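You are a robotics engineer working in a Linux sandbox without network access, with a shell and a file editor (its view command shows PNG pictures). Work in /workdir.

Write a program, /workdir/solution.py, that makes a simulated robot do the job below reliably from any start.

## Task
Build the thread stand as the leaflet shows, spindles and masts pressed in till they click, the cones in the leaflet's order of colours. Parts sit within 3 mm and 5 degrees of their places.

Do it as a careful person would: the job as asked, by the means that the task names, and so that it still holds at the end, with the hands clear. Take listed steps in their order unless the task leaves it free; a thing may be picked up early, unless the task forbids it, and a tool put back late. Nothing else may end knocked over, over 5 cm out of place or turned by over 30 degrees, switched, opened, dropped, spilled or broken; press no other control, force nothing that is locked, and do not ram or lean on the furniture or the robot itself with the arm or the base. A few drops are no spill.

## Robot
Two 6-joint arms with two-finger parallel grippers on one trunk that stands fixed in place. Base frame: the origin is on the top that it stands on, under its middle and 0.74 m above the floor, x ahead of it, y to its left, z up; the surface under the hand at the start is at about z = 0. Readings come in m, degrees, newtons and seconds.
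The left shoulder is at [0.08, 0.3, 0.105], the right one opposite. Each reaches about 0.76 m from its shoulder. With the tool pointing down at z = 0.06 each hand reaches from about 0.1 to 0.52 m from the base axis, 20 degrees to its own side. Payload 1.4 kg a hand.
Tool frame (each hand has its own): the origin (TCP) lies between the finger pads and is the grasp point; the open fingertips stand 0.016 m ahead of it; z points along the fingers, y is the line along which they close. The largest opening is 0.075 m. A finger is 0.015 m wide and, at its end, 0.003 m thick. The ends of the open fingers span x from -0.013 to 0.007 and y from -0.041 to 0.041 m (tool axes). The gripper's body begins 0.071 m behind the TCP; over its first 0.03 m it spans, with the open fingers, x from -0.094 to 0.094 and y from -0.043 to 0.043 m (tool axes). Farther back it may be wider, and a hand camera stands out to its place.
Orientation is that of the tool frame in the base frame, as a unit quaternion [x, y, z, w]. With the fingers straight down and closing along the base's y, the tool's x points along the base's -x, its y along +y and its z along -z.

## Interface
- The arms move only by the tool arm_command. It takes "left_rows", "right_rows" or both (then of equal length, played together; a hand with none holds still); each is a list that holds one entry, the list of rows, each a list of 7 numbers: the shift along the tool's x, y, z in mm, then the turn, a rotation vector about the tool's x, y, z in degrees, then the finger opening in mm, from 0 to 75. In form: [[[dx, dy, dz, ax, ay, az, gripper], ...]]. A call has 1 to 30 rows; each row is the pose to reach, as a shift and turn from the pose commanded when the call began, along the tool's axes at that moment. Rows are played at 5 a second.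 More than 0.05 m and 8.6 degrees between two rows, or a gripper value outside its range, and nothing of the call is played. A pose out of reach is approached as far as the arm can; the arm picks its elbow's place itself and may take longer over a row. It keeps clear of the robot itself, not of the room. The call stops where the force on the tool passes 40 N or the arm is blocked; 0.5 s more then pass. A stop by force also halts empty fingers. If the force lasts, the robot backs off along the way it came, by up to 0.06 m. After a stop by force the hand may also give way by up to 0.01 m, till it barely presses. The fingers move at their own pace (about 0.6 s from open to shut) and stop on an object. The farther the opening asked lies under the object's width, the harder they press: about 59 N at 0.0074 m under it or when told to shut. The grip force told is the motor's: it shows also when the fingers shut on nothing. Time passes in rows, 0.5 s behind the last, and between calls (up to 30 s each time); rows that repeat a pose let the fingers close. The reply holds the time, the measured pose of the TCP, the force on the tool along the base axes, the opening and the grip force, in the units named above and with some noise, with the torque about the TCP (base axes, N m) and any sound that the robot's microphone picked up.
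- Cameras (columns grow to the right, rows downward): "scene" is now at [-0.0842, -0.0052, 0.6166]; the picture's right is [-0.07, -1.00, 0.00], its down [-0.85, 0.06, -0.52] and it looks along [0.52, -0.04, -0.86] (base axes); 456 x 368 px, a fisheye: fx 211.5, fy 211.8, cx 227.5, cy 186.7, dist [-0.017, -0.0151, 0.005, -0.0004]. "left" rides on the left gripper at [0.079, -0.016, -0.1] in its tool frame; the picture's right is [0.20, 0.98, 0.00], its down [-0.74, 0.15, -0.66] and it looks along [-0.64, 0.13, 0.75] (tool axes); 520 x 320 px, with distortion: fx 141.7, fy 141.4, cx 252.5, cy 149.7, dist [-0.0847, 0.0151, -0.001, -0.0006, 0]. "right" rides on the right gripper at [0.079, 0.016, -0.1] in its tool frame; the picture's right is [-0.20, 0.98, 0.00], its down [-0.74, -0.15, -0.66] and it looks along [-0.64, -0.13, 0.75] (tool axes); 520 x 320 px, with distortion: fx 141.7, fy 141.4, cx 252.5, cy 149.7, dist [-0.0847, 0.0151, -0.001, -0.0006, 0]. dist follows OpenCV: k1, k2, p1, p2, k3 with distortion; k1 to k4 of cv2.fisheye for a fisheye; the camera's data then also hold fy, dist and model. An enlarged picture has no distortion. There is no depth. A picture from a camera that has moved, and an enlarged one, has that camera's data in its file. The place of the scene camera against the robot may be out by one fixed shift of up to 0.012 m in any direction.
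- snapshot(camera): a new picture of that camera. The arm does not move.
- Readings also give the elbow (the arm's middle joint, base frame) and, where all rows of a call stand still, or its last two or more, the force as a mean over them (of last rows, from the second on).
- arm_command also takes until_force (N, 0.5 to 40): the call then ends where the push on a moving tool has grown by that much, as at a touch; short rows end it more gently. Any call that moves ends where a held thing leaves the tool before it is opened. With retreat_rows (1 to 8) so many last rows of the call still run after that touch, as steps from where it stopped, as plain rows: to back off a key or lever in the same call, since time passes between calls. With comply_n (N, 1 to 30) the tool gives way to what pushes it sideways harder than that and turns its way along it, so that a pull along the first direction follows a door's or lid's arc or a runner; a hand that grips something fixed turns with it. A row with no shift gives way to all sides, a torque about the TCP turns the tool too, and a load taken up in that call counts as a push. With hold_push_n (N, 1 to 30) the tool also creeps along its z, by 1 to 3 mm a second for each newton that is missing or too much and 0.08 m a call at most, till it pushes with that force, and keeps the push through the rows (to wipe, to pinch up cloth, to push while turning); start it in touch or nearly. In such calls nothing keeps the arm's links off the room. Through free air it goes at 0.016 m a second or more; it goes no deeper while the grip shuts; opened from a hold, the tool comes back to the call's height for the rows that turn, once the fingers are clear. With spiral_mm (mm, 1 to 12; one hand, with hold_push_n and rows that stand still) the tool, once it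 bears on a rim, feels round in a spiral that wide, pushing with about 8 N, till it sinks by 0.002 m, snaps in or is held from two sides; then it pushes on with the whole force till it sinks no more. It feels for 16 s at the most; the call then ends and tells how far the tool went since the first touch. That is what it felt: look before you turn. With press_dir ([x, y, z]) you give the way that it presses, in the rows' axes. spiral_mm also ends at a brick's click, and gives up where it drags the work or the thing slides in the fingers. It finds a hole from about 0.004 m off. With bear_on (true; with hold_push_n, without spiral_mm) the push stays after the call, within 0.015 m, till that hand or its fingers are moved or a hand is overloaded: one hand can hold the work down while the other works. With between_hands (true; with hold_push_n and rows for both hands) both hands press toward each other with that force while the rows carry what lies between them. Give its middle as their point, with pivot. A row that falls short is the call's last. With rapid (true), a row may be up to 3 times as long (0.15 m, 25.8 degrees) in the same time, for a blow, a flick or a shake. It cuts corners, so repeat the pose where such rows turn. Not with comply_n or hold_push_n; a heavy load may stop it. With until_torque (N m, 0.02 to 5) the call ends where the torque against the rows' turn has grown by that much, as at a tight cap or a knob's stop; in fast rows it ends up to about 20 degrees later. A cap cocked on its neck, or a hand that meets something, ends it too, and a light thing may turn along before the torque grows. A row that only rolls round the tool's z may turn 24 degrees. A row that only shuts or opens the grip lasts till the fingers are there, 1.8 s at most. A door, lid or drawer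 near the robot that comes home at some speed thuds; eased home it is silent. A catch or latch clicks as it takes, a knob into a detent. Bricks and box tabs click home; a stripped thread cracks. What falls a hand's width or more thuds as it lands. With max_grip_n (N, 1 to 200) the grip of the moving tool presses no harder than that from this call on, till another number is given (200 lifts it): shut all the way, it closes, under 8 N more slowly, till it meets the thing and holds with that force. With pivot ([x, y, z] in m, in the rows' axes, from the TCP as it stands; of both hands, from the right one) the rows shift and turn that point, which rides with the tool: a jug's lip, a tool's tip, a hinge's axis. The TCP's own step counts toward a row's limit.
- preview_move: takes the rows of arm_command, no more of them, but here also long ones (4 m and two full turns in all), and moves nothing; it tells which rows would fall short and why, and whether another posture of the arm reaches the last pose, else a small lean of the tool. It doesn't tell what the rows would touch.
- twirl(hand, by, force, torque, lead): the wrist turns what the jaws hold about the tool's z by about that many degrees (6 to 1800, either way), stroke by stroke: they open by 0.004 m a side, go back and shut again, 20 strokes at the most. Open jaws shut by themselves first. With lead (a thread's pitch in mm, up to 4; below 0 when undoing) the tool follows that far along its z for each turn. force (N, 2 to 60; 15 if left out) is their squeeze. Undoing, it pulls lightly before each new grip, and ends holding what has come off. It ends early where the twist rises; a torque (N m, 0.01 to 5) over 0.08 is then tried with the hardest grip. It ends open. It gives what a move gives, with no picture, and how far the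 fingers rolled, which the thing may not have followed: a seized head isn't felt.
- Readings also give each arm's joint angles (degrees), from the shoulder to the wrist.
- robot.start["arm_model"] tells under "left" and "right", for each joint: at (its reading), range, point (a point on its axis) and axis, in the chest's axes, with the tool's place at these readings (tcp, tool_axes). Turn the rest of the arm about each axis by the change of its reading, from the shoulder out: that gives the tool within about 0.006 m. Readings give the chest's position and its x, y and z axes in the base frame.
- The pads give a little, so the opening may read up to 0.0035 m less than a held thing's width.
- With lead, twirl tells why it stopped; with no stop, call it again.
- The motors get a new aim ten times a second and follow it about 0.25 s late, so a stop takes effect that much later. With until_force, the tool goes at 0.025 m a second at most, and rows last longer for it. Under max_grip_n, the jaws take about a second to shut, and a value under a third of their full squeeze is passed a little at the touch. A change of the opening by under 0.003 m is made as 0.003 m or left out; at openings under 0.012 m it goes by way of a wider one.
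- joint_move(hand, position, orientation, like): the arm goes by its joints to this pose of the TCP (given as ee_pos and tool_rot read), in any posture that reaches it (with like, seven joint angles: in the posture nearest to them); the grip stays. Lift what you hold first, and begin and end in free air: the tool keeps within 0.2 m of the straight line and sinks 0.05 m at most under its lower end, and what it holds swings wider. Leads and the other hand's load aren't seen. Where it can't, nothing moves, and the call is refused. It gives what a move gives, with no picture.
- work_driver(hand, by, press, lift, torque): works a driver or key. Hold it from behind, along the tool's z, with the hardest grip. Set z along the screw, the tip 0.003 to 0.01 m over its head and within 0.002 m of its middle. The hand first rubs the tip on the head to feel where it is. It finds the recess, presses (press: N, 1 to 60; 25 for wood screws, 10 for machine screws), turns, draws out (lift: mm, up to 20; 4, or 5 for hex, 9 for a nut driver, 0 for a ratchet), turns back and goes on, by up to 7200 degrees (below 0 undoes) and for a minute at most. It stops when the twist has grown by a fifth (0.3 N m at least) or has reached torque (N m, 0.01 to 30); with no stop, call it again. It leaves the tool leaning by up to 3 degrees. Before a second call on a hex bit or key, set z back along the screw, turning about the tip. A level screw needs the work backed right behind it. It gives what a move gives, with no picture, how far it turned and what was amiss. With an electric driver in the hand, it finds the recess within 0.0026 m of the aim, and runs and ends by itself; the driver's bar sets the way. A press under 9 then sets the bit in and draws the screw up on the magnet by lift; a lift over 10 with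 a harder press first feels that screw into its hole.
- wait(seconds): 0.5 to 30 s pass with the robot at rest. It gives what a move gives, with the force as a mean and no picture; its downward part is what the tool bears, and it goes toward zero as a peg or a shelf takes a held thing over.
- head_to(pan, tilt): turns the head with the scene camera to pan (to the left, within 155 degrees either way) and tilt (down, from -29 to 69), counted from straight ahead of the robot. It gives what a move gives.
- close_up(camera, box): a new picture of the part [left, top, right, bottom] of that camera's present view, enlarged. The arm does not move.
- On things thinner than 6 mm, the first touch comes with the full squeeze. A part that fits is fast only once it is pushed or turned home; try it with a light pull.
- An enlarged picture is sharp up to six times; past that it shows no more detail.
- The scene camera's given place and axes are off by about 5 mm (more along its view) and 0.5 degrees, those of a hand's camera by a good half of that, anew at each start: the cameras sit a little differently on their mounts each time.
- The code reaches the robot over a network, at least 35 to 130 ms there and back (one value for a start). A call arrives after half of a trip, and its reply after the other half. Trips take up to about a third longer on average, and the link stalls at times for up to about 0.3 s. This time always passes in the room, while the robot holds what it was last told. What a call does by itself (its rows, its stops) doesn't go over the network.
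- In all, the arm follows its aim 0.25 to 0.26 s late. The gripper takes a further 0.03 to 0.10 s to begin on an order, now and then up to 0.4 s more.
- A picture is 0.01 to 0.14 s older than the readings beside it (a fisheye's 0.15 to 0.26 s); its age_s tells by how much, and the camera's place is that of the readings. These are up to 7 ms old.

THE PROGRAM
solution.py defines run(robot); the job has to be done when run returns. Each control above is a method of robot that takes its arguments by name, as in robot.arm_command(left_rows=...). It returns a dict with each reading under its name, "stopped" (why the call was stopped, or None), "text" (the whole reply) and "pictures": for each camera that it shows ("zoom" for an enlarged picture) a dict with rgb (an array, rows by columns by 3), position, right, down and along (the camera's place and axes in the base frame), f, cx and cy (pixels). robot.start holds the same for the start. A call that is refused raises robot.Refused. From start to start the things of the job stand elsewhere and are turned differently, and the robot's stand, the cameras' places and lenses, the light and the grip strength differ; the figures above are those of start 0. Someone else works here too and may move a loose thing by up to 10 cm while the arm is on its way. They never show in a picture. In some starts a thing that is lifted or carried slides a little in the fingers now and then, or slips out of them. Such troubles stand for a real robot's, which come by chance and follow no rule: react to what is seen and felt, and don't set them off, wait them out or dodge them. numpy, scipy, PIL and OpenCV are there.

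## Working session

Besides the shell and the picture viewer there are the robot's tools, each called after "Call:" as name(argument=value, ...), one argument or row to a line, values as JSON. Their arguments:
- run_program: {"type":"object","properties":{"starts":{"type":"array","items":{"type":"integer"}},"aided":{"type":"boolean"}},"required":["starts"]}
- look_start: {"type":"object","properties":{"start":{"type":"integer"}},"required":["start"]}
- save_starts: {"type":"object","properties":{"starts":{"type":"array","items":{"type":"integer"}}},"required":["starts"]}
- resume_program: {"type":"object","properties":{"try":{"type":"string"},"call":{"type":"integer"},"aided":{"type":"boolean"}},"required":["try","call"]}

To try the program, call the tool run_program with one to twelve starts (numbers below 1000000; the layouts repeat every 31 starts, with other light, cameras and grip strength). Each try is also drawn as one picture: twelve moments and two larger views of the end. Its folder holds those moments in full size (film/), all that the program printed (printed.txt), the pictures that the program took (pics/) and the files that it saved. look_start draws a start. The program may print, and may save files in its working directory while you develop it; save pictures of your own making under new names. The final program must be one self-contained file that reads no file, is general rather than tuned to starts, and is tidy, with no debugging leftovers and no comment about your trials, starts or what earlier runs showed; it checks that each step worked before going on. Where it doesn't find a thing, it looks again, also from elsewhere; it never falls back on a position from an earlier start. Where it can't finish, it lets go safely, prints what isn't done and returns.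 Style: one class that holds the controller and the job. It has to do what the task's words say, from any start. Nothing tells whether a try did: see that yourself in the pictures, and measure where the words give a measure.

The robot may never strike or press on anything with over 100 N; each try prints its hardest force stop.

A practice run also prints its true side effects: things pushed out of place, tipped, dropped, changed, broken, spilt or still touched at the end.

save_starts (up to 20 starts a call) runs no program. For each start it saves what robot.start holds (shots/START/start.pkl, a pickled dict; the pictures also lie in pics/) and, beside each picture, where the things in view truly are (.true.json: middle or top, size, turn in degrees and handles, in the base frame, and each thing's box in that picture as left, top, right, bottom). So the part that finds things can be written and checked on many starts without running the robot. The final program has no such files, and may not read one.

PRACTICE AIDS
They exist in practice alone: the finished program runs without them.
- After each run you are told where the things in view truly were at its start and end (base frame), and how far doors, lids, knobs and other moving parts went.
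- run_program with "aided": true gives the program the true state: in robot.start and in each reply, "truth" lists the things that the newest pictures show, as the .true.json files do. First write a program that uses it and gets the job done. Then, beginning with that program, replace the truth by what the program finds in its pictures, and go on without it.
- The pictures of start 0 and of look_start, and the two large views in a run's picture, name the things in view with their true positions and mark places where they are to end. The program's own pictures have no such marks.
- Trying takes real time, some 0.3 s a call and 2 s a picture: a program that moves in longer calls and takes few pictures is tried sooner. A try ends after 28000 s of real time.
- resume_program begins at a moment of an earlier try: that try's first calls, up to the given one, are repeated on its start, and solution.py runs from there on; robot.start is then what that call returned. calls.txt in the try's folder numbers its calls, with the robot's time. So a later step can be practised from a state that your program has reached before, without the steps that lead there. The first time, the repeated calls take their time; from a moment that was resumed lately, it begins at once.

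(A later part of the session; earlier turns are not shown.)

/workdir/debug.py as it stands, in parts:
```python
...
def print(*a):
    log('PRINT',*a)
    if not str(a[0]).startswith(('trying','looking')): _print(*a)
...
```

```bash
cd /workdir && cat src/70_job.py | sed -n 420,979p
```

```text
            self.loose += self.search(overview, arm, kind, colour, self.missing(kind, colour))
        if arm is None:
            if max(map(self.missing, RODS)) > 0:
                self.search_rack(overview)
            self.search_stand()

    def look_out(self, lookout):
        arm, other = sorted(self.arms, key=lambda a: a.hand != lookout.hand)
        self.park(other)
        self.hover(arm, lookout.place, lookout.yaw, 25)
        return arm

    def seek(self, kinds):
        """Looks round, also with the hands' cameras, till no part of these kinds is missing."""
        for lookout in [None] + LOOKOUTS:
            if max(map(self.missing, kinds)) <= 0:
                break
            arm = lookout and self.look_out(lookout)
            if arm:
                self.survey(arm)
            self.search_rods(arm)
        for arm in self.arms:
            self.park(arm)

    def replace(self, part, now):
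        self.loose = [t for t in self.loose if t is not part] + ([now] if now else [])

    def inspect(self):
        """Whether the uppermost parts sit in their places. One that is caught out of it counts as loose."""
        done, parts = [slot for slot in self.slots if slot.done], self.built()
        view = parts and self.zoom(None, np.vstack([part.outline for part in parts]), 0.015)
        for k, (slot, part) in enumerate(zip(done, parts)):
            if any(t.kind != 'bar' and level_gap(t.T, part.T) < 0.012 for t in parts[k + 1:] + self.loose):
                continue
            now = fit(part, [view], motions([0.001, 0.001, 0.003], [2, 2, 0.3]), self.things(), 2)
            if not seated(now, part):
                closer = self.zoom(None, part.points(), 0.05)
                now = fit(part, [closer], motions([0.002, 0.002, 0.015], [5, 5, 1]), self.things())
                astray = now.match > 0.5 and not seated(now, part)
                slot.done = not astray and (slot.pressed or seated(now, part) or now.seen < 0.2)
                self.loose += [now] if astray else []
        return all(slot.done for slot in done)

    def gauge(self, arm, unsure=False):
        """Measures how the part lies in the fingers, and where the hand is with it. With `unsure`, a rod or the
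        bar may be held far from the place that was meant."""
        kind = arm.held.kind
        others, unsure = self.built() if kind == 'mast' else [], unsure and kind in (*RODS, 'bar')
        for widen in (1, 3, 8):
            tool = arm.tool
            part = arm.held.at(tool @ arm.held.T)
            spread = motions(np.array([0.002 * widen, 0.0007, 0.002 * widen]), [0.7, 2.5 * widen, 0.7], tool[:3, :3],
                             tool[:3, 3], part.centre)
            near, far = (self.zoom(camera, part.points(), 0.008 * widen + 0.02 * unsure) for camera in (arm, None))
            if far:
                far.doubts = arm.doubts(part.centre)
            views = [view for view in (near, far) if view]
            if unsure and kind in RODS:
                found = fit_ends(part, views, spread, others, self.base)
            else:
                found = (fit_along if unsure else fit)(part, views, spread, others)
            if found.match > (0.4 if kind in RODS else 0.26):
                arm.held = found.at(inverse(tool) @ found.T)
                arm.adjust(found.centre, found.drift)
                return True
        return False

    # ------------------------------------------------------------ getting ready

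    def calibrate_mount(self, arm):
        """Finds how the camera sits on the hand, by the fingertips against the wall."""
        for yaw in (10, -10, 25):
            yaw *= SIDE[arm.hand]
            self.travel(arm, pose(arm_foot(arm.hand) + turn(UP, yaw) @ [0.3, 0, 0.32], tool_axes(yaw, 78)))
            view = self.zoom(arm, apply(arm.tool, fingertips(arm.width)), 0.014)
            mount = mount_from_fingertips(View(view.data, arm.given_mount), arm.width)
            if mount is not None:
                arm.mount = mount
                return

    def find_base(self):
        for pan, tilt in ((-5, 55), (15, 55), (-25, 50)):
            self.call('head_to', pan=pan, tilt=tilt)
            self.scene = View(self.robot.snapshot(camera='scene')['pictures']['scene'])
            for guess in base_guesses(self.scene):
                sighting = sight_base(self.zoom(None, apply(guess, BASE_CORNERS), 0.03), guess, 0.04)
                if sighting and sighting.marks >= 9:
                    self.base = level_frame(self.scene.T @ inverse(sighting.view.T) @ guess)
                    self.scene = self.scene.moved(self.base @ inverse(guess) @ sighting.view.T)
                    sighting = sight_base(self.zoom(None, apply(self.base, BASE_CORNERS), 0.015), self.base, 0.006)
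                    self.scene = View(self.scene.data, sighting.view.T, white_of(sighting.view, self.base))
                    return
        raise Hitch('the base is not to be seen')

    def read_leaflet(self):
        leaflet = next(t for t in self.fixtures if t.kind == 'leaflet')
        for points in (apply(leaflet.T, LEAFLET_CONES.reshape(-1, 3)), leaflet.outline):
            order = colour_order(self.zoom(None, points, 0.02), leaflet.T)
            if order:
                return order
        raise Hitch('the colours on the leaflet could not be read')

    def calibrate_arm(self, arm):
        """Shows the base to the hand's camera from several sides."""
        side = SIDE[arm.hand]
        for place, yaw, tilt in (([-0.08, 0.1, 0.2], 25, 25), ([0.0, 0.05, 0.24], 0, 35), ([0.0, -0.03, 0.2], 25, 40),
                                 ([0.05, 0.1, 0.2], -20, 25), ([0.0, 0.3, 0.22], -65, 15)):
            point = np.array(place) * [1, side, 1]
            self.hover(arm, point, heading(apply(self.bench, point) - arm_foot(arm.hand)) + yaw * side, tilt)
        self.park(arm)
        if arm.white is None:
            raise Hitch(f'the {arm.hand} camera does not see the base')

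    def prepare(self):
        for arm in self.arms:
            self.rise(arm, 0.2)
            self.calibrate_mount(arm)
            self.park(arm)
        self.find_base()
        self.bench = self.base
        self.fixtures += [Thing('ground', np.eye(4), [Block((-0.3, 1), (-1, 1), (-0.2, 0))]),
                          Thing('ground', self.bench, [MAT]), Thing('rest', self.bench, BAR_REST),
                          Thing('leaflet', self.bench @ LEAFLET_PLACE, [LEAFLET])]
        self.fixtures += [Thing('leaflet', self.bench @ T, [block]) for T, block in NEIGHBOURS]
        self.slots = stand_slots(self.read_leaflet())
        self.survey()
        for arm in self.arms:
            self.calibrate_arm(arm)
        self.seek(SQUEEZE)

    # ------------------------------------------------------------ choosing

    def lift_for(self, part):
        """The straight way by which a part comes free of what it stands in or on."""
        foot = apply(inverse(self.base), part.T[:3, 3])
        entries = [slot.entry + slot.T[2, 3] - foot[2] for slot in self.slots
                   if slot.kind == part.kind and np.linalg.norm(foot[:2] - slot.T[:2, 3]) < 0.01 and part.lean < 30]
        return max([0.04] + [entry + 0.018 for entry in entries]) * UP

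    def way_to(self, targets, arm, grip, obstacles, bound=NEVER):
        """The cheapest way to bring a part in this grip to one of the targets: slots, each with its price."""
        best = None
        for slot, price in sorted(targets, key=lambda target: target[1]):
            if price >= bound or slot.entry and not grip.camera_below and slot.kind != 'bar':
                continue
            part = slot.part(self.base)
            eased = part.kind == 'holder' and not slot.entry and part.lean < 10
            carry, eye = ((slot.entry + 0.018) * UP, self.scene.eye) if slot.entry else (0.04 * UP, None)
            way = best_way(arm, part, grip.eased() if eased else grip, carry, obstacles, bound - price, eye,
                           slot.pressed)
            if way:
                bound = way.cost + price
                best = way._replace(cost=bound, slot=slot)
        return best

    def plan(self, part, targets, arms, bound=NEVER, but=None):
        """The cheapest plan to take the part to one of the targets."""
        best, obstacles, lift = None, self.obstacles(but or part), self.lift_for(part)
        beside = [Thing('ground', t.T, t.solids) if t.kind in ('base', 'rack') and part.lean > 45
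                  and t.distance(part.centre) < 0.015 and t.box[1, 2] < part.centre[2] else t for t in obstacles]
        least = min([NEVER] + [price for _, price in targets])
        for grip, arm in product(grips(part.kind), arms):
            left = bound - grip.cost
            take = left > least and best_way(arm, part, grip, lift, beside, left - least)
            put = take and self.way_to(targets, arm, grip, obstacles, left - take.cost)
            if put:
                bound = grip.cost + take.cost + put.cost
                best = Plan(bound, arm, part, grip, take, put, targets)
        return best

    def free_places(self, part):
        """Level places within easy reach that have the most room round them."""
        others = [t for t in self.obstacles(part) if t.kind != 'ground']
        places = grid(np.arange(-0.28, 0.16, 0.02), np.arange(-0.36, 0.52, 0.02), MAT_Z - BASE_Z).reshape(-1, 3)
        to_edge = abs(Block(*zip(MAT.low[:2], MAT.high[:2]), (-1, 1)).distance(places))
        places = apply(self.bench, places[to_edge > 0.03])
        reach = np.min([abs(np.linalg.norm((places - arm_foot(hand))[:, :2], axis=1) - 0.31) for hand in SIDE], axis=0)
        room = np.min([t.distance(places + 0.01 * UP) for t in others], axis=0)
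        parked = [link for hand in SIDE for link in arm_links(hand, parked_joints(hand))]
        in_view = clearances(np.linspace(places, self.scene.eye, 24, axis=1), parked + HEAD_POST, 0.04)
        merit = np.minimum(room, 0.09) - 0.3 * np.maximum(reach - 0.04, 0) + 2 * in_view
        for _ in range(4):
            place = places[np.argmax(merit)]
            merit[np.linalg.norm(places - place, axis=1) < 0.11] = -1
            yield place

    def spots(self, part, lying):
        """Slots where the part may be set down for a while, lying or standing. A rod on its point will soon lie."""
        poses, entry, turns = [], 0.0, resting_turns(part.kind, heading(self.bench[:3, 1]))
        if part.kind in RODS and not lying:
            poses = [self.rack.T @ pose(socket) for kind, socket in RACK_SOCKETS if self.rack and kind == part.kind]
            entry = 0.018
        elif part.kind == 'bar' and not lying:
            poses = [self.bench @ BAR_ON_REST]
        else:
            turns = turns if part.kind == 'bar' else turns[1:] if lying else turns[:1]
            for place, R in product(self.free_places(part), turns + [turn([1, 0, 0], 180)] * (part.kind in RODS)):
                height = self.floor(place) - ((part.corners - part.middle) @ R.T)[:, 2].min()
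                poses.append(pose(np.r_[place[:2], height] - R @ part.middle, R))
        others = [t for t in self.obstacles(part) if t.kind not in ('ground', 'rest', 'rack' if entry else '')]
        return [Slot('a free place', part.kind, inverse(self.base) @ T, entry, part.colour) for T in poses
                if clearances(part.at(T).points()[None], others)[0] > 0.012]

    def places_aside(self, part):
        """Targets for setting the part down, better standing than lying."""
        return [(spot, REGRIP * lying) for lying in (False, True) for spot in self.spots(part, lying)]

    def detour(self, part, targets, bound):
        """A plan that first sets the part down where it is better to take."""
        best, aside = None, []
        for lying in (False, True):
            onward, limit = targets + aside, bound - REGRIP
            for spot in self.spots(part, lying):
                then = self.plan(spot.part(self.base), onward, self.arms, limit, part)
                if then:
                    aside, limit = aside + [(spot, REGRIP + then.cost)], min(limit, then.cost + 3)
            best = self.plan(part, aside, self.arms, bound) or best
            bound = best.cost if best else bound
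        return best

    def make_room(self, part):
        """A plan that takes away a loose thing that lies close beside the part."""
        for other in self.loose:
            if other.kind not in RODS and other is not part and other.distance(part.points(0.01)).min() < 0.03:
                targets = [(spot, price) for spot, price in self.places_aside(other)
                           if spot.part(self.base).distance(part.points(0.01)).min() > 0.05]
                plan = self.plan(other, targets, self.arms, 20)
                if plan:
                    return plan

    def choose(self, slots):
        """The plan for the next part of this step. What lies on the base is in the way, and goes first."""
        parts = [t for t in self.loose if t.kind == slots[0].kind]
        base = Thing('base', self.base)
        in_way = [t for t in parts if base.distance(t.points()).min() < 0.003 and t.centre[2] > BASE_Z]
        options = []
        for part in sorted(in_way or parts, key=lambda t: (not t.askew, (t.lean < 45) == (t.kind == 'cone'))):
            others = [t for t in self.loose if t is not part]
            targets = [(slot, 0.0) for slot in slots if slot.colour == part.colour
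                       and all(t.distance(slot.part(self.base).points(0.01)).min() > 0.002 for t in others)][:1]
            plan = self.plan(part, targets, self.arms)
            if plan and plan.cost < (15 if part.askew else 5):
                return plan
            options.append((plan.cost if plan else NEVER, part, targets, plan))
        for cost, part, targets, plan in sorted(options, key=lambda option: option[0]):
            plan = cost > 9 and self.detour(part, targets, cost) or plan
            plan = (not plan or plan.take.cost > 15) and self.make_room(part) or plan
            if plan:
                return plan
        raise Hitch(f'there is no way to take a {slots[0].kind}')

    # ------------------------------------------------------------ handling

    def approach(self, plan):
        """Brings the open hand near the part and looks at it. Gives the plan for the part as it lies now."""
        arm = plan.arm
        for _ in range(4):
            arm.opening = arm.loose_opening = plan.take.opening
            with shunning(arm, plan.take.T):
                self.travel(arm, shifted(plan.take.T, plan.take.free))
            self.register(arm)
            before, part = plan.part, self.look_at(plan.part, arm)
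            self.replace(before, part)
            if part is None:
                self.mirages.append(before)
                raise Hitch(f'a {before.kind} is not where it was')
            if gap(before.T, part.T)[0] < 0.006 and gap(before.T, part.T)[1] < 7:
                take = plan.take._replace(T=part.T @ inverse(before.T) @ plan.take.T)
                return plan._replace(part=part, take=take)
            plan = self.plan(part, plan.targets, [arm], plan.cost + 6)
            if plan is None:
                raise Hitch(f'a {part.kind} lies otherwise than thought')
        raise Hitch(f'a {part.kind} does not keep still')

    def take(self, plan):
        """Grips the part and lifts it. The fingertips touch the ground beside a lying rod."""
        arm, part, T = plan.arm, plan.part, plan.take.T
        for share in (0.75, 0.15):
            self.glide(arm, shifted(T, share * plan.take.free))
            if gap(arm.tool, shifted(T, share * plan.take.free))[0] > 0.009:
                arm.halted = True
                raise Hitch(f'something is in the way to the {part.kind}')
        if part.kind in RODS and part.lean > 45:
            self.settle(arm, shifted(T, 0.15 * plan.take.free), np.zeros((1, 3)), 0.0015)
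            self.glide(arm, shifted(T, -0.004 * UP), 0.004)
        else:
            self.glide(arm, T, 0.005)
            self.settle(arm, T, np.zeros((1, 3)), 0.0015)
        self.set_fingers(arm, 0.0, max_grip_n=SQUEEZE[part.kind])
        self.replace(part, None)
        arm.presses = 0
        if not 0.5 * plan.grip.width < arm.width < plan.grip.width + 0.005:
            raise Hitch(f'the fingers did not close on the {part.kind}')
        held, grip = inverse(arm.tool) @ part.T, inverse(part.T) @ T
        R = swing(held[:3, :3] @ grip[:3, 1], [0, 1, 0]) @ held[:3, :3]
        arm.held = part.at(pose(apply(held, grip[:3, 3]) * [1, 0, 1] - R @ grip[:3, 3], R))
        self.lift(arm, part, plan.take.carry)

    def in_rack(self, part):
        return bool(self.rack) and part.kind in RODS and self.rack.distance(part.T[:3, 3]) < -0.005

    def lift(self, arm, part, carry):
        """Lifts the gripped part. A rod that leans in its hole is first set upright, or the rack would come along."""
        start = arm.tool
        if self.in_rack(part):
            pivot = apply(part.T, 0.008 * UP)
            start = pose(pivot, swing(part.T[:3, 2], UP)) @ pose(-pivot) @ start
            self.glide(arm, start, 0.004)
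        self.glide(arm, shifted(start, carry))
        if self.in_rack(part) and self.rack_hangs(part.T[:3, 3]):
            self.glide(arm, start)
            arm.held = None
            raise Hitch(f'the {part.kind} sticks in the rack')

    def rack_hangs(self, socket):
        """Whether the rack is seen lifted at this socket."""
        view, others = self.zoom(None, self.rack.points(), 0.04), self.things(self.rack)
        still = fit(self.rack, [view], resting_spread(self.rack, 0.003), others, 2)
        lifted = self.rack.at(shifted(self.rack.T, 0.012 * UP))
        lifted = fit(lifted, [view], motions([0.004, 0.004, 0.01], [4, 5, 2]), others)
        height = apply(lifted.T @ inverse(self.rack.T), socket)[2] - socket[2]
        return lifted.match > max(still.match + 0.08, 0.4) and height > 0.012

    def tool_for(self, arm, goal, near):
        """The tool's pose that puts the held part at `goal`, turned about its axis to lie nearest to `near`."""
        spin = heading((inverse(goal) @ near @ arm.held.T)[:3, 0])
        if arm.held.kind == 'bar':
            spin = 180 * round(spin / 180)
        return goal @ pose([0, 0, 0], turn(UP, spin)) @ inverse(arm.held.T)

    def guiding_points(self, arm):
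        return apply(arm.held.T, MAST_HOLES if arm.held.kind == 'bar' else np.zeros((1, 3)))

    def heights_over(self, arm, slot):
        return (apply(arm.tool, self.guiding_points(arm)) - (self.base @ slot.T)[:3, 3])[:, 2]

    def on_pins(self, slot, doubt):
        """The bar's place on the masts' pins as they stand; the masts may lean by about `doubt` degrees."""
        offsets = []
        for hole, mast in zip(apply(self.base, MAST_HOLES), [part for part in self.built() if part.kind == 'mast']):
            spread = motions(np.zeros(3), [0.3 + doubt, doubt, 0], about=hole, centre=mast.centre)
            now = fit(mast, [self.zoom(None, mast.points(), 0.012)], spread, self.things())
            offsets.append(apply(now.T - mast.T, [0, 0, mast.height]) * (now.match > LEAST_MATCH['mast']))
        yaw = (offsets[1] - offsets[0]) @ self.base[:3, 0] / np.ptp(MAST_HOLES[:, 1])
        return nudged(self.base @ slot.T, np.r_[np.mean(offsets, axis=0)[:2], 0, 0, 0, yaw])

    def shoulder_turn(self, arm, q):
        """The turn of the shoulder alone that lowers the held part, at posture q, by a millimetre."""
        before, after = (apply(tool_pose(arm.hand, q + k * SHOULDER), self.guiding_points(arm)) for k in (0, 1))
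        return SHOULDER * 0.001 / (before - after)[:, 2].mean()

    def dip(self, arm, millimetres):
        """Lowers the held part by the shoulder alone: joints that start together do not keep step."""
        before = joints_for(arm.hand, arm.command)
        after = bearing(arm, arm.q) + millimetres * self.shoulder_turn(arm, arm.q) + 1.6 * FRICTION
        self.play(arm, [tool_pose(arm.hand, before + t * SHOULDER * (after - before)) for t in (0.4, 0.7, 1)])

    def aim(self, arm, slot, way, goal):
        """Holds the part, by sight, where a dip will take it into the mouth of `goal`."""
        tolerance = 0.0015 if slot.kind == 'cone' else 0.0007 if slot.kind == 'bar' else 0.0005
        self.regain_step(arm)
        for attempt in range(5):
            self.register(arm)
            if not self.gauge(arm):
                raise Hitch(f'{slot.name} is not to be seen in the fingers')
            q = arm.joints_to(shifted(self.tool_for(arm, goal, way.T), (slot.entry + 0.002) * UP))
            height = np.clip(1000 * (self.heights_over(arm, slot).mean() - slot.entry), 4.5, 7)
            T, points = arm.tool_at(q - (height - 2) * self.shoulder_turn(arm, q)), self.guiding_points(arm)
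            misses = apply(T, points) - apply(arm.tool, points)
            if attempt and within(misses, 1.4 * tolerance):
                return
            if abs(misses).max() > 0.004:
                self.glide(arm, T)
            self.settle(arm, T, points, tolerance)

    def press(self, arm, slot, way):
        """Pushes a rod straight down, harder and harder, till it clicks."""
        seat, self.clicked = self.tool_for(arm, self.base @ slot.T, way.T), False
        arm.presses += 1
        try:
            for force in range(6, 34, 3):
                height = self.heights_over(arm, slot)[0]
                if self.clicked or height < -0.008 or force > 12 and height > slot.entry - 0.005:
                    break
                q = pushing(arm.hand, arm.joints_to(shifted(seat, height * UP)), arm.held.T[:3, 3], force)
                self.play(arm, [tool_pose(arm.hand, np.clip(q, JOINT_LOW + 0.5, JOINT_HIGH - 0.5))] * 2)
            self.play(arm, [blend(arm.command, arm.read, t) for t in (0.4, 0.7, 0.9)])
        except Hitch:
            if arm.held is None:
                raise
        return self.clicked

    def insert(self, arm, way):
        """Puts the held part into or onto its place. After a miss it aims anew, and a little to the sides."""
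        slot = way.slot
        along = unit((self.base @ slot.T)[:3, 3] * [1, 1, 0] - self.scene.eye * [1, 1, 0])
        across = cross(UP, along)
        for tries, offset in enumerate((0, 0, -along, along, across, -across, -2 * along, 2 * along)):
            if arm.presses > 2:
                arm.held = arm.held.turned([1, 0, 0], 180)
                arm.held.votes, arm.presses = 1.0, 0
                raise Hitch(f'{slot.name} does not click, so it may be upside down')
            self.track_base()
            goal = self.on_pins(slot, 0.1 + 0.1 * tries) if slot.kind == 'bar' else self.base @ slot.T
            goal = shifted(goal, 0.001 * offset)
            self.aim(arm, slot, way, goal)
            seat, self.clicked = self.tool_for(arm, goal, way.T), False
            self.dip(arm, 1000 * (self.heights_over(arm, slot).mean() - slot.entry) + 4.5)
            self.glide(arm, shifted(seat, (slot.entry - 0.01) * UP), 0.004)
            depth = slot.entry - self.heights_over(arm, slot).max()
            if slot.pressed and depth > 0.0037 and (self.clicked or self.press(arm, slot, way)):
                return
            if not slot.pressed and depth > 0.0055:
                self.glide(arm, shifted(seat, 0.0005 * UP), 0.007)
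                if self.heights_over(arm, slot).max() < 0.008:
                    return
            unsure = arm.presses > 0 or tries % 3 == 2 or depth < -0.003 or slot.kind == 'bar'
            self.glide(arm, shifted(seat, (slot.entry + (0.025 if unsure and slot.pressed else 0.008)) * UP), 0.007)
            if unsure:
                self.gauge(arm, unsure)
        raise Hitch(f'{slot.name} does not go in')

    def true_up(self, arm, way):
        """The masts give a little and stay as they are pushed, so the seated bar is led to its very place by sight."""
        bar, spread = way.slot.part(self.base), motions([0.002, 0.003, 0], [0, 0, 0.5], self.base[:3, :3])
        for _ in range(16):
            now, gripped = fit(bar, [self.zoom(None, bar.points(), 0.012)], spread, self.things()), arm.opening == 0
            misses = apply(bar.T - now.T, MAST_HOLES) * (now.match > LEAST_MATCH['bar'])
            if within(misses, 0.001 if gripped else 0.0016) == gripped:
                self.set_fingers(arm, way.opening if gripped else 0.0)
            elif gripped:
                held = inverse(arm.tool) @ now.T
                beyond = shifted(bar.T, 0.4 * misses.mean(0))
                self.settle(arm, beyond @ inverse(held), apply(held, MAST_HOLES), 0.0006)
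            else:
                return
        self.set_fingers(arm, way.opening)

    def back_out(self, arm, slot):
        """Draws the held part straight off the place; one that does not come is to be let go where it is."""
        def depth():
            return slot.entry - self.heights_over(arm, slot).min() if arm.held else -np.inf

        for _ in range(3):
            with forgiving():
                if depth() > -0.004:
                    self.glide(arm, shifted(arm.tool, (depth() + 0.02) * UP), 0.007)
        if depth() > 0:
            arm.held = None

    def set_down(self, arm, way):
        """Lowers the held part till it rests on the free place."""
        part = arm.held.at(way.T @ arm.held.T)
        self.glide(arm, shifted(way.T, (self.floor(part.centre) - part.box[0, 2] - 0.001) * UP), 0.006)

    def put(self, arm, targets, unsure=True):
        """Brings the held part to one of the targets, and lets it go there."""
        def find_way():
            return self.way_to(targets, arm, Grip(inverse(arm.held.T), arm.width + 0.0015), self.obstacles())

        for _ in range(3):
            way, before = find_way(), arm.held.T
            if way is None:
                raise Hitch(f'the {arm.held.kind} cannot be put down in this grip')
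            with shunning(arm, way.T):
                self.travel(arm, shifted(way.T, way.carry))
            self.register(arm)
            self.gauge(arm, unsure)
            if gap(before, arm.held.T)[0] < 0.006 and gap(before, arm.held.T)[1] < 6:
                break
        try:
            with shunning(arm, way.T):
                (self.insert if way.slot.entry else self.set_down)(arm, way)
        except Hitch:
            self.back_out(arm, way.slot)
            raise
        part, arm.held, way.slot.done = arm.held.at(arm.tool @ arm.held.T), None, True
        self.set_fingers(arm, way.opening)
        if way.slot is self.slots[-1]:
            self.true_up(arm, way)
        self.glide(arm, shifted(arm.tool, way.free))
        if part.kind in RODS and abs(part.lean - 90) < 45:
            self.park(arm)
            part.view = self.zoom(None, part.points(), 0.06)
            self.loose.append(part)

    def carry_out(self, plan):
        """Takes a part and puts it in its place; if that fails with the part in the hand, it is set down."""
        arm = plan.arm
        with forgiving():
            arm.failures += 1
            if arm.failures % 3 == 0:
                arm.forget()
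                self.calibrate_arm(arm)
            plan = self.approach(plan)
            with shunning(arm, plan.take.T):
                self.take(plan)
            self.put(arm, plan.targets, not self.in_rack(plan.part))
            arm.failures = 0
        self.get_rid(arm, plan.targets)
        self.stand_clear(arm)

    def get_rid(self, arm, targets=None):
        """Puts what the hand still holds to one of the targets or, with none given, aside."""
        with forgiving():
            if arm.held:
                self.rise(arm, 0.04)
                self.put(arm, self.places_aside(arm.held) if targets is None else targets)

    def stand_clear(self, arm):
        """Empties the hand, lifts it off whatever it is at, and takes the arm out of the way."""
        for _ in range(2):
            self.get_rid(arm)
        for _ in range(3):
            with forgiving():
                part, arm.held = arm.held and arm.held.at(arm.tool @ arm.held.T), None
                if part:
                    self.glide(arm, shifted(arm.tool, (self.floor(part.centre) - part.box[0, 2]) * UP))
                if arm.opening == 0 or arm.halted:
                    self.set_fingers(arm, arm.loose_opening)
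                    self.rise(arm, 0.08)
                return self.park(arm)

    # ------------------------------------------------------------ the whole

    def build(self):
        stuck = 0
        for _ in range(ROUNDS):
            self.track_base(far=True)
            self.survey()
            if not self.inspect():
                continue
            slots = self.step()
            if not slots or stuck > 2:
                return
            try:
                self.seek([slots[0].kind])
                plan = self.choose(slots)
            except Hitch as hitch:
                print(f'looking again: {hitch}')
                self.loose, self.mirages, stuck = [t for t in self.loose if t.kind != slots[0].kind], [], stuck + 1
                for arm in self.arms:
                    self.stand_clear(arm)
                continue
            self.carry_out(plan)

    def run(self):
        try:
            self.prepare()
            self.build()
        except Exception as trouble:
            print(f'giving up: {trouble}')
        for arm in self.arms:
            self.stand_clear(arm)
        waiting = [slot.name for slot in self.slots if not slot.done]
        print('not done: ' + ', '.join(waiting or ['the stand']) if waiting or not self.slots else 'the stand is built')


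def run(robot):
    Job(robot).run()
```

```bash
cd /workdir && python3 - <<'E'
import cv2,numpy as np
d='runs/027_start217/dbg/'
ims=[cv2.imread(d+n) for n in ('0324_041_holder.jpg','0637_082_cone.jpg','0827_129_cone.jpg')]
w=max(i.shape[1] for i in ims)
out=np.vstack([np.pad(i,((0,0),(0,w-i.shape[1]),(0,0))) for i in ims])
print(out.shape)
cv2.imwrite('view/a217.png',out)
E
```

```text
(1368, 976, 3)
```

View /workdir/view/a217.png

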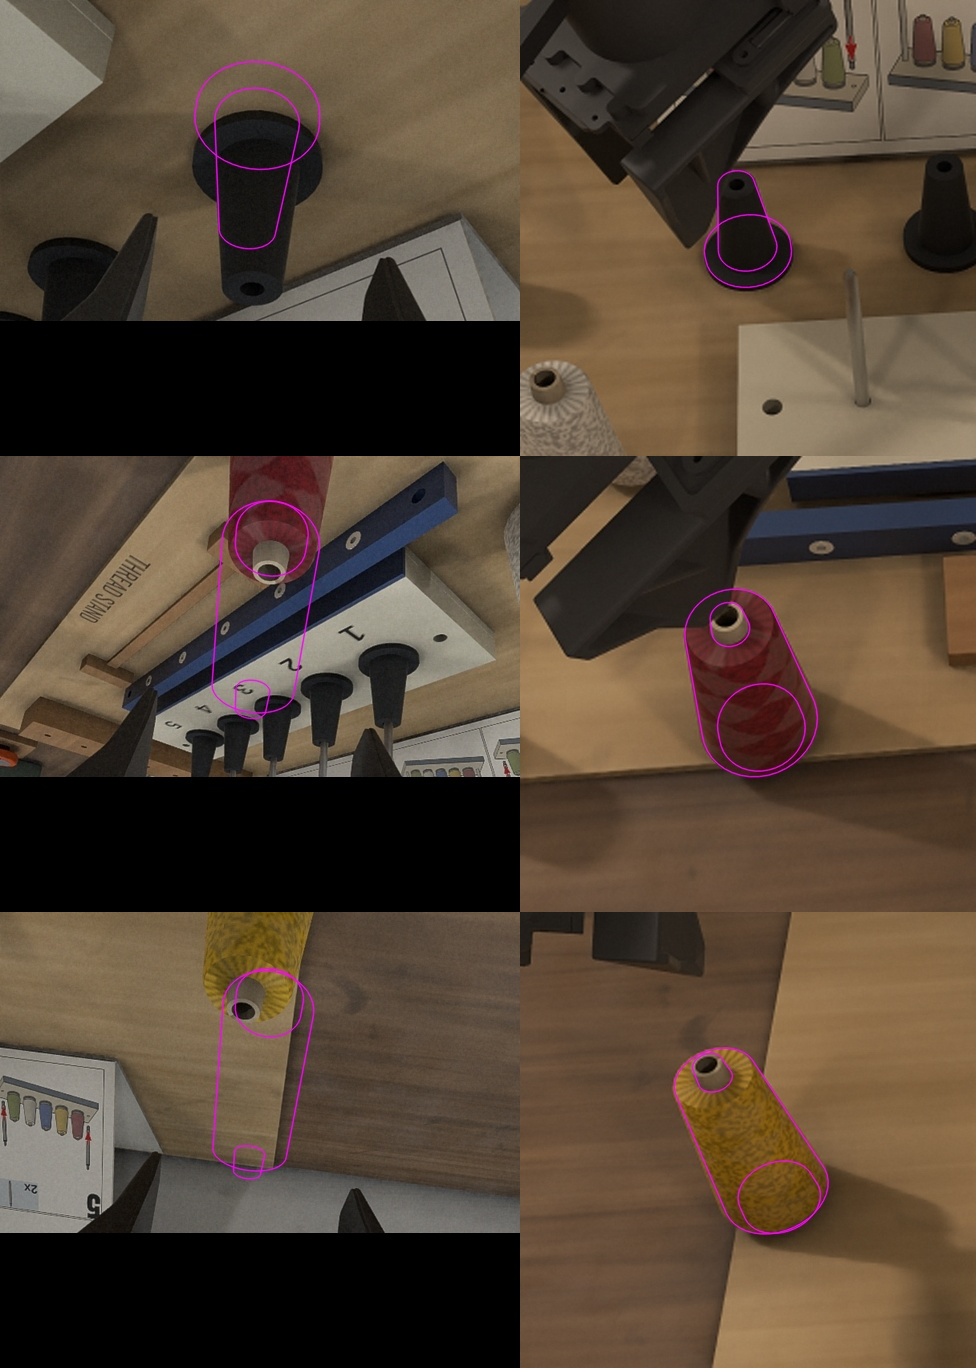

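```bash
cd /workdir && sed -n 1,62p runs/027_start217/log.txt | cut -c1-170; cat src/20_view.py; cat src/35_arm.py
```

```text
   2   travel right p[ 355. -352. 425.] hd -10 tilt 78 err [-0.8 0.8 0. ] 0.0s
   3 mount right [ 0.3 -1.9 -4.2]
   4   travel right p[ 8. -667. 289.] hd -98 tilt 33 err [-0. -2.5 -1.7] 0.0s
   6   travel left p[355. 352. 425.] hd 10 tilt 78 err [-2.5 0.7 -0.6] 0.0s
   7 mount left [-1.8 -0.2 1.5]
   8   travel left p[ 8. 667. 289.] hd 98 tilt 33 err [2. 2.1 0.9] 0.0s
  12 base [ 364.1 -100.6 30. ] -0.2354470915077949
  13 colours ['red', 'yellow', 'blue', 'white', 'green']
  15 found bar navy [275.7 -60.7 22.1] lean 93 match 0.59 seen 0.81 
  20 found holder black [ 170.2 -201.4 25.8] lean 10 match 0.60 seen 1.00 
  20 found holder black [475.1 67. 30.4] lean 4 match 0.54 seen 1.00 
  20 found holder black [ 490.3 -100.6 30.9] lean 5 match 0.52 seen 1.00 
  20 found holder black [479. -28.3 30.9] lean 2 match 0.52 seen 1.00 
  20 found holder black [ 461.4 -210.8 31. ] lean 5 match 0.51 seen 1.00 
  21 found cone red [198.4 80.9 53.9] lean 0 match 0.72 seen 1.00 
  22 found cone yellow [348.4 232.2 53.8] lean 0 match 0.67 seen 1.00 
  23 found cone blue [202.3 213.1 53.5] lean 0 match 0.68 seen 1.00 
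  24 found cone white [332.3 134.3 53.7] lean 1 match 0.60 seen 1.00 
  25 found cone green [455.6 215.1 53.9] lean 1 match 0.59 seen 1.00 
  26 found rack wood [ 364.4 -350.5 21. ] lean 0 match 0.68 seen 1.00 
  27    fit spindle d [0.2 0.3 0. ] [ 0.4 0.3 -0. ] m 0.69 s 0.68 dr [0. 0. 0.] nv 1 c [ 238.9 -350.3 70.5] lean 0.5 
  28    fit spindle d [0.1 0.1 0. ] [0.1 0.4 0. ] m 0.65 s 0.69 dr [0. 0. 0.] nv 1 c [ 280.8 -350.3 70.5] lean 0.4 
  29    fit spindle d [ 0.1 0.2 -0.1] [0.3 0.3 0. ] m 0.61 s 0.69 dr [0. 0. 0.] nv 1 c [ 322.8 -350.5 70.4] lean 0.5 
  30    fit spindle d [0.1 0.2 0.1] [ 0.3 0.4 -0. ] m 0.63 s 0.66 dr [0. 0. 0.] nv 1 c [ 364.9 -350.6 70.6] lean 0.5 
  31    fit spindle d [ 0.3 -0. 0. ] [0.7 1. 0. ] m 0.62 s 0.71 dr [0. 0. 0.] nv 1 c [ 407.7 -351.3 70.5] lean 1.2 
  32    fit mast d [ 0.2 -0.1 0.1] [-2.7 0.1 -0. ] m 0.55 s 0.79 dr [0. 0. 0.] nv 1 c [ 448.9 -346.9 104. ] lean 2.7 
  33    fit mast d [-0.4 0. -0. ] [0.2 0.4 0. ] m 0.65 s 0.81 dr [0. 0. 0.] nv 1 c [ 490.5 -351.2 104. ] lean 0.4 
  33   hover right (array([-0.1, -0.1,  0.2]), np.float64(-0.9795623850326436), 25)
  34   travel right p[ 284. -200. 230.] hd -1 tilt 25 err [-0.6 -1.4 0.4] 0.0s
  35   reg True [-11.1 2.3 -0.8] 0
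  35   hover right (array([ 0. , -0.1,  0.2]), np.float64(26.173112091238643), 35)
  36   travel right p[ 364. -151. 270.] hd 26 tilt 35 err [-2. -0.6 -0.5] 0.0s
  37   reg True [-0. -2.9 -0.4] 0
  37   hover right (array([0. , 0. , 0.2]), np.float64(12.01161943070474), 40)
  38   travel right p[364. -71. 230.] hd 12 tilt 40 err [-1.5 -1.6 -0.5] 0.0s
  39   reg True [ 1. -1.5 -1.3] 0
  39   hover right (array([ 0.1, -0.1,  0.2]), np.float64(35.66160629819248), 25)
  40   travel right p[ 414. -201. 230.] hd 36 tilt 25 err [ 0.2 1.4 -0.3] 0.0s
  41   reg True [1.5 0.4 0.5] 0
  41   hover right (array([ 0. , -0.3,  0.2]), np.float64(46.62488709597659), 15)
  42   travel right p[ 363. -401. 250.] hd 10 tilt 30 err [ 1.3 -0.1 -1.7] 0.0s
  43   reg True [-1.2 1.2 0.1] 0
  44   travel right p[ 8. -667. 289.] hd -98 tilt 33 err [-1.6 -0.2 0.7] 0.0s
  44   hover left (array([-0.1,  0.1,  0.2]), np.float64(-28.211384684496593), 25)
  46   travel left p[285. -0. 230.] hd -28 tilt 25 err [1.6 1.6 0.3] 0.1s
  47   reg True [-20.2 -12.7 4.3] 0
  47   hover left (array([0. , 0.1, 0.2]), np.float64(-49.04115227773156), 35)
  48   travel left p[364. -51. 270.] hd -49 tilt 45 err [-1.6 0. 0.5] 0.0s
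  49   reg True [ 1. 1.2 -0.1] 0
  49   hover left (array([ 0. , -0. ,  0.2]), np.float64(-29.777750528321413), 40)
  50   travel left p[ 364. -131. 230.] hd -34 tilt 49 err [1.9 1.2 1.2] 0.0s
  51   reg True [ 1.2 1.2 -4.2] 0
  51   hover left (array([0.1, 0.1, 0.2]), np.float64(-60.31353152972907), 25)
  52   travel left p[415. -1. 230.] hd -55 tilt 35 err [ 0.2 -1.9 -2.1] 0.0s
  53   reg True [1.3 0.9 8.8] 0
  53   hover left (array([0. , 0.3, 0.2]), np.float64(-83.23746552403225), 15)
  54   travel left p[365. 199. 250.] hd -47 tilt 30 err [ -2.9 1.2 -12.2] 0.0s
  55   reg False [0. 0. 0.] 0
  57   travel left p[ 8. 667. 289.] hd 98 tilt 33 err [ 0.9 -1.2 -1.2] 0.1s
  59 ===  spindle steel -> spindle 1 0s cost 2.0 right [ 239. -350. 71.] lean 1 grip 20/82 | take 0.9 p[ 239. -350. 102.] hd -60 tilt 19 open 30 | put 0.3 p[365. 15. 96.]
  60   travel right p[ 227. -329. 173.] hd -60 tilt 19 err [-0.9 -0.1 -0.7] 0.0s
  61   reg True [-2.5 3.1 0.1] 0


# ---------------------------------------------------------------- pictures

class View:
    """A picture with its camera. The pose T has the picture's right, down and along as its axes."""

    def __init__(self, data, T=None, white=None):
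        self.data, self.white = data, white
        self.cover, self.maps, self.doubts = [], {}, np.zeros((3, 3))
        self.rgb = np.ascontiguousarray(data['rgb'][..., :3])
        self.h, self.w = self.rgb.shape[:2]
        self.T = camera_pose(data) if T is None else T
        self.f = np.array([data['f'], data.get('fy', data['f'])], float)
        self.c = np.array([data['cx'], data['cy']], float)
        self.dist = None if data.get('dist') is None else np.asarray(data['dist'], float)
        self.fisheye = data.get('model') == 'fisheye'

    @property
    def eye(self):
        return self.T[:3, 3]

    def moved(self, T):
        return View(self.data, T, self.white)

    def project(self, P):
        q = (np.asarray(P, float) - self.eye) @ self.T[:3, :3]
        z = np.maximum(q[..., 2:], 1e-4)
        n = q[..., :2] / z
        if self.dist is not None:
            r2 = (n * n).sum(-1, keepdims=True)
            k = self.dist
            if self.fisheye:
                r = np.sqrt(r2) + 1e-12
                t = np.arctan(r)
                n = n / r * t * (1 + k[0] * t ** 2 + k[1] * t ** 4 + k[2] * t ** 6 + k[3] * t ** 8)
            else:
                x, y = n[..., :1], n[..., 1:]
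                skew = np.concatenate([2 * k[2] * x * y + k[3] * (r2 + 2 * x * x),
                                       k[2] * (r2 + 2 * y * y) + 2 * k[3] * x * y], -1)
                n = n * (1 + k[0] * r2 + k[1] * r2 ** 2 + k[4] * r2 ** 3) + skew
        return n * self.f + self.c

    def rays(self, uv):
        uv = np.asarray(uv, float)
        n = (uv - self.c) / self.f
        if self.dist is not None:
            flat, K = n.reshape(-1, 1, 2), np.eye(3)
            if self.fisheye:
                n = cv2.fisheye.undistortPoints(flat, K, self.dist)
            else:
                n = cv2.undistortPointsIter(flat, K, self.dist, None, None, (cv2.TERM_CRITERIA_COUNT, 30, 0))
            n = n.reshape(uv.shape)
        d = np.concatenate([n, np.ones_like(n[..., :1])], -1) @ self.T[:3, :3].T
        return d / np.linalg.norm(d, axis=-1, keepdims=True)

    def on_plane(self, uv, point, normal=UP):
        d = self.rays(uv)
        return self.eye + d * (((np.asarray(point) - self.eye) @ normal) / (d @ normal))[..., None]

    def at_height(self, uv, z):
        return self.on_plane(uv, [0, 0, z])

    def shows(self, P, margin=2):
        uv = self.project(P)
        ahead = (np.asarray(P, float) - self.eye) @ self.T[:3, 2] > 0.01
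        return ahead & (uv >= margin).all(-1) & (uv[..., 0] < self.w - 1 - margin) & (uv[..., 1] < self.h - 1 - margin)

    def pixel_size(self, P):
        """Metres that one pixel spans at this point."""
        return float((np.asarray(P) - self.eye) @ self.T[:3, 2] / self.f[0])

    def sample(self, P, image=None):
        """Colours at a grid of points in the room."""
        return sample(self.rgb if image is None else image, self.project(P))


def camera_pose(data):
    u, _, vt = np.linalg.svd(np.array([data['right'], data['down'], data['along']], float).T)
    return pose(data['position'], u @ vt)


def sample(image, uv):
    uv = np.asarray(uv, np.float32)
    flat = uv.reshape(-1, uv.shape[-2] if uv.ndim > 1 else 1, 2)
    out = cv2.remap(image.astype(np.float32), flat, None, cv2.INTER_LINEAR, borderMode=cv2.BORDER_REPLICATE)
    return out.reshape(uv.shape[:-1] + image.shape[2:])


# ---------------------------------------------------------------- what is known of an arm

def joint_twists(points, axes, at):
    """Columns: motion of the point `at` and turn of the tool for one radian of each joint."""
    return np.vstack([np.cross(axes, at - points).T, axes.T])


def posture(hand, T, angles):
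    """The six joint angles that agree best with the rounded readings of the tool's pose and of the joints."""
    q = (np.delete(angles, 2) - [0, 0, 0, 0, 90, 0]) * [-SIDE[hand], 1, 1, 1, SIDE[hand], -SIDE[hand]]
    tool, points, axes = arm_chain(hand, q)
    weights = np.repeat([700.0, 50.0], 3)
    J = np.radians(joint_twists(points, axes, tool[:3, 3])) * weights[:, None]
    return q + np.linalg.solve(J.T @ J + np.eye(6), J.T @ (difference(T, tool) * weights))


class ArmState:
    """Command, reading and calibration of one arm.

    The readings come from the motors. A Kalman filter learns from sightings of the base how the hand
    truly lies: joint offsets, sag under gravity, play, and a local rest that fades as the arm moves on.
    """
    DEGREE = np.pi / 180
    SPREAD = np.r_[np.array([0.7, 0.7, 1.2, 2.5, 1.5, 1.5]) * DEGREE,
                   np.array([0.05, 0.3, 0.2, 0.5, 0.8, 0.1]) * DEGREE,
                   np.full(6, 0.04 * DEGREE), np.full(6, 0.012),
                   np.full(3, 0.003), np.full(3, 0.4 * DEGREE), np.full(3, 0.008), np.full(3, 0.6 * DEGREE),
                   np.full(3, 0.002), np.full(3, 0.25 * DEGREE),
                   np.full(3, 0.0007), np.full(3, 0.15 * DEGREE)]
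    LOCAL = np.s_[-6:]
    PLAY = np.array([0.12, 0.05, 0.02, 0.02, 0.07, 0.05]) * DEGREE
    MIDDLE = np.array([0.0, 20.0, 80.0, 45.0, 0.0, 0.0])

    def __init__(self, hand, start):
        self.hand = hand
        self.sense = np.zeros(6)
        self.q = None
        self.x = np.zeros(len(self.SPREAD))
        self.x[12:18] = -self.PLAY
        self.P = np.diag(self.SPREAD ** 2)
        self.update(start)
        self.command = self.read.copy()
        self.lens = start['pictures'][hand]
        self.given_mount = inverse(self.read) @ camera_pose(self.lens)
        self.mount = self.given_mount.copy()
        self.opening = self.loose_opening = 0.075
        self.held, self.white, self.shunned = None, None, []
        self.failures = self.presses = 0
        self.in_step, self.halted = True, False

    def update(self, reply):
        hand = self.hand
        read = pose(reply[hand + '_ee_pos'], Rot.from_quat(reply[hand + '_tool_rot']).as_matrix())
        q = posture(hand, read, reply[hand + '_joint angles'])
        self.read, self.width = tool_pose(hand, q), reply[hand + '_gripper_width']
        if self.q is not None:
            step = q - self.q
            self.sense = np.clip(self.sense + np.sign(step) * np.maximum(abs(step) - 0.06, 0) / 0.15, -1, 1)
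            keep = np.exp(-np.linalg.norm(step) / 25.0)
            self.x[self.LOCAL] *= keep
            self.P[self.LOCAL] *= keep
            self.P[:, self.LOCAL] *= keep
            self.P[self.LOCAL, self.LOCAL] += np.diag(self.SPREAD[self.LOCAL] ** 2 * (1 - keep ** 2))
        self.q = q

    def camera_at(self, q):
        """True pose of the hand's camera at these joint readings, and its change with each state."""
        T, points, axes = arm_chain(self.hand, q)
        masses = np.array([[0, 0, 0], (points[1] + points[2]) / 2, (points[2] + points[3]) / 2,
                           (points[3] + points[4]) / 2, points[4], apply(T, [-0.04, 0, -0.09])])
        weights = np.array([0, 13.7, 9.8, 4.4, 3.9, 5.9])
        load = np.array([-cross(weights[j:] @ (masses[j:] - points[j]), UP) @ axes[j] for j in range(6)])
        causes = np.hstack([np.diag(v) for v in (np.ones(6), load - [0, 6, 5, 0.5, 0, 0], self.sense,
                                                 np.radians(q - self.MIDDLE))])
        T, points, axes = arm_chain(self.hand, q + np.degrees(causes @ self.x[:24]))
        camera = T @ self.given_mount
        eye, R, still = camera[:3, 3], T[:3, :3], np.zeros((3, 3))
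        links = np.diff(points[1:5], axis=0)
        links /= np.linalg.norm(links, axis=1, keepdims=True)
        rest = np.hstack([np.vstack([R, still]), np.vstack([still, R]), np.vstack([np.eye(3), still]),
                          joint_twists(points[[0, 0, 0]], np.eye(3), eye), np.vstack([links.T, still]),
                          joint_twists(points[1:4], links, eye), np.eye(6)])
        return nudged(camera, rest @ self.x[24:]), np.hstack([joint_twists(points, axes, eye) @ causes, rest])

    def tool_at(self, q):
        return self.camera_at(q)[0] @ inverse(self.mount)

    @property
    def tool(self):
        """Where the tool truly is."""
        return self.tool_at(self.q)

    def reading_for(self, T):
        """The pose that the readings show when the tool truly is at T."""
        guess = T
        for _ in range(3):
            q = joints_for(self.hand, guess)
            guess = T @ inverse(self.tool_at(q)) @ tool_pose(self.hand, q)
        return guess

    def joints_to(self, T):
        """The joint readings at which the tool truly is at T, or the nearest within reach."""
        return np.clip(joints_for(self.hand, self.reading_for(T)), JOINT_LOW + 1, JOINT_HIGH - 1)

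    def joints_of(self, picture):
        return joints_for(self.hand, camera_pose(picture) @ inverse(self.given_mount))

    def carried(self, point):
        """How a point that rides with the hand moves with each state."""
        camera, H = self.camera_at(self.q)
        return np.hstack([np.eye(3), np.cross(np.eye(3), point - camera[:3, 3]).T]) @ H

    def doubts(self, point, least=0.0):
        """Three shifts, of one deviation each, by which the hand's idea of a point may be out."""
        G = self.carried(point)
        return np.linalg.cholesky(G @ self.P @ G.T + least ** 2 * np.eye(3)).T

    def adjust(self, point, shift, least=0.0):
        """Takes in that the hand, at this point, truly lies shifted. Gives the part of that which is not believed."""
        G = self.carried(point)
        step = self.P @ G.T @ np.linalg.solve(G @ self.P @ G.T + least ** 2 * np.eye(3), shift)
        self.x = self.x + step
        return shift - G @ step

    def forget(self):
        self.P = self.P + np.diag(self.SPREAD ** 2)

    def learn(self, q, seen, information):
        """Takes in a camera pose seen at the joint readings q, unless it is past belief."""
        noise = np.linalg.inv(information + np.diag([1e2] * 3 + [1e1] * 3)) + np.diag([1e-4] * 3 + [3e-4] * 3) ** 2
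        before = self.x.copy()
        for _ in range(3):
            camera, H = self.camera_at(q)
            trust = np.linalg.inv(H @ self.P @ H.T + noise)
            gain, miss = self.P @ H.T @ trust, difference(seen, camera) + H @ (self.x - before)
            self.x = before + gain @ miss
        if miss @ trust @ miss > 80:
            self.x = before
            return False
        self.P = self.P - gain @ H @ self.P
        self.P = (self.P + self.P.T) / 2
        return True


FINGERTIP = np.array([0.005, 0.0012, 0.015])


def fingertips(width):
    return FINGERTIP * [[1, -1, 1], [1, 1, 1]] + [[0, -width / 2, 0], [0, width / 2, 0]]


def mount_from_fingertips(view, width):
    """The camera's pose in the tool frame, from the two dark fingertips before a light ground."""
    grey = cv2.GaussianBlur(view.rgb.astype(np.float32).mean(-1), (0, 0), 1.0)
    tips, seen = fingertips(width), []
    for tip in tips:
        pixel = view.pixel_size(tip)
        at, behind = view.project(np.array([tip, tip - [0, 0, 0.012]]))
        if not view.shows(np.array([tip]))[0]:
            return None
        rows, cols = np.indices(grey.shape)
        near = np.hypot(cols - at[0], rows - at[1]) < 0.014 / pixel
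        finger, ground = np.percentile(grey[near], [2, 70])
        if finger > 0.65 * ground:
            return None
        labels, _ = ndimage.label(near & (grey < 0.65 * finger + 0.35 * ground))
        points = np.argwhere(labels == np.bincount(labels[labels > 0]).argmax())[:, ::-1]
        ahead = points @ unit(at - behind)
        seen.append(points[ahead > ahead.max() - 0.0006 / pixel].mean(0))
    fit = least_squares(lambda d: (view.project(tips - d) - seen).ravel(), np.zeros(3), x_scale=0.001)
    if np.linalg.norm(fit.x) > 0.012 or abs(fit.fun).max() * pixel > 0.001:
        return None
    return shifted(view.T, fit.x)
```

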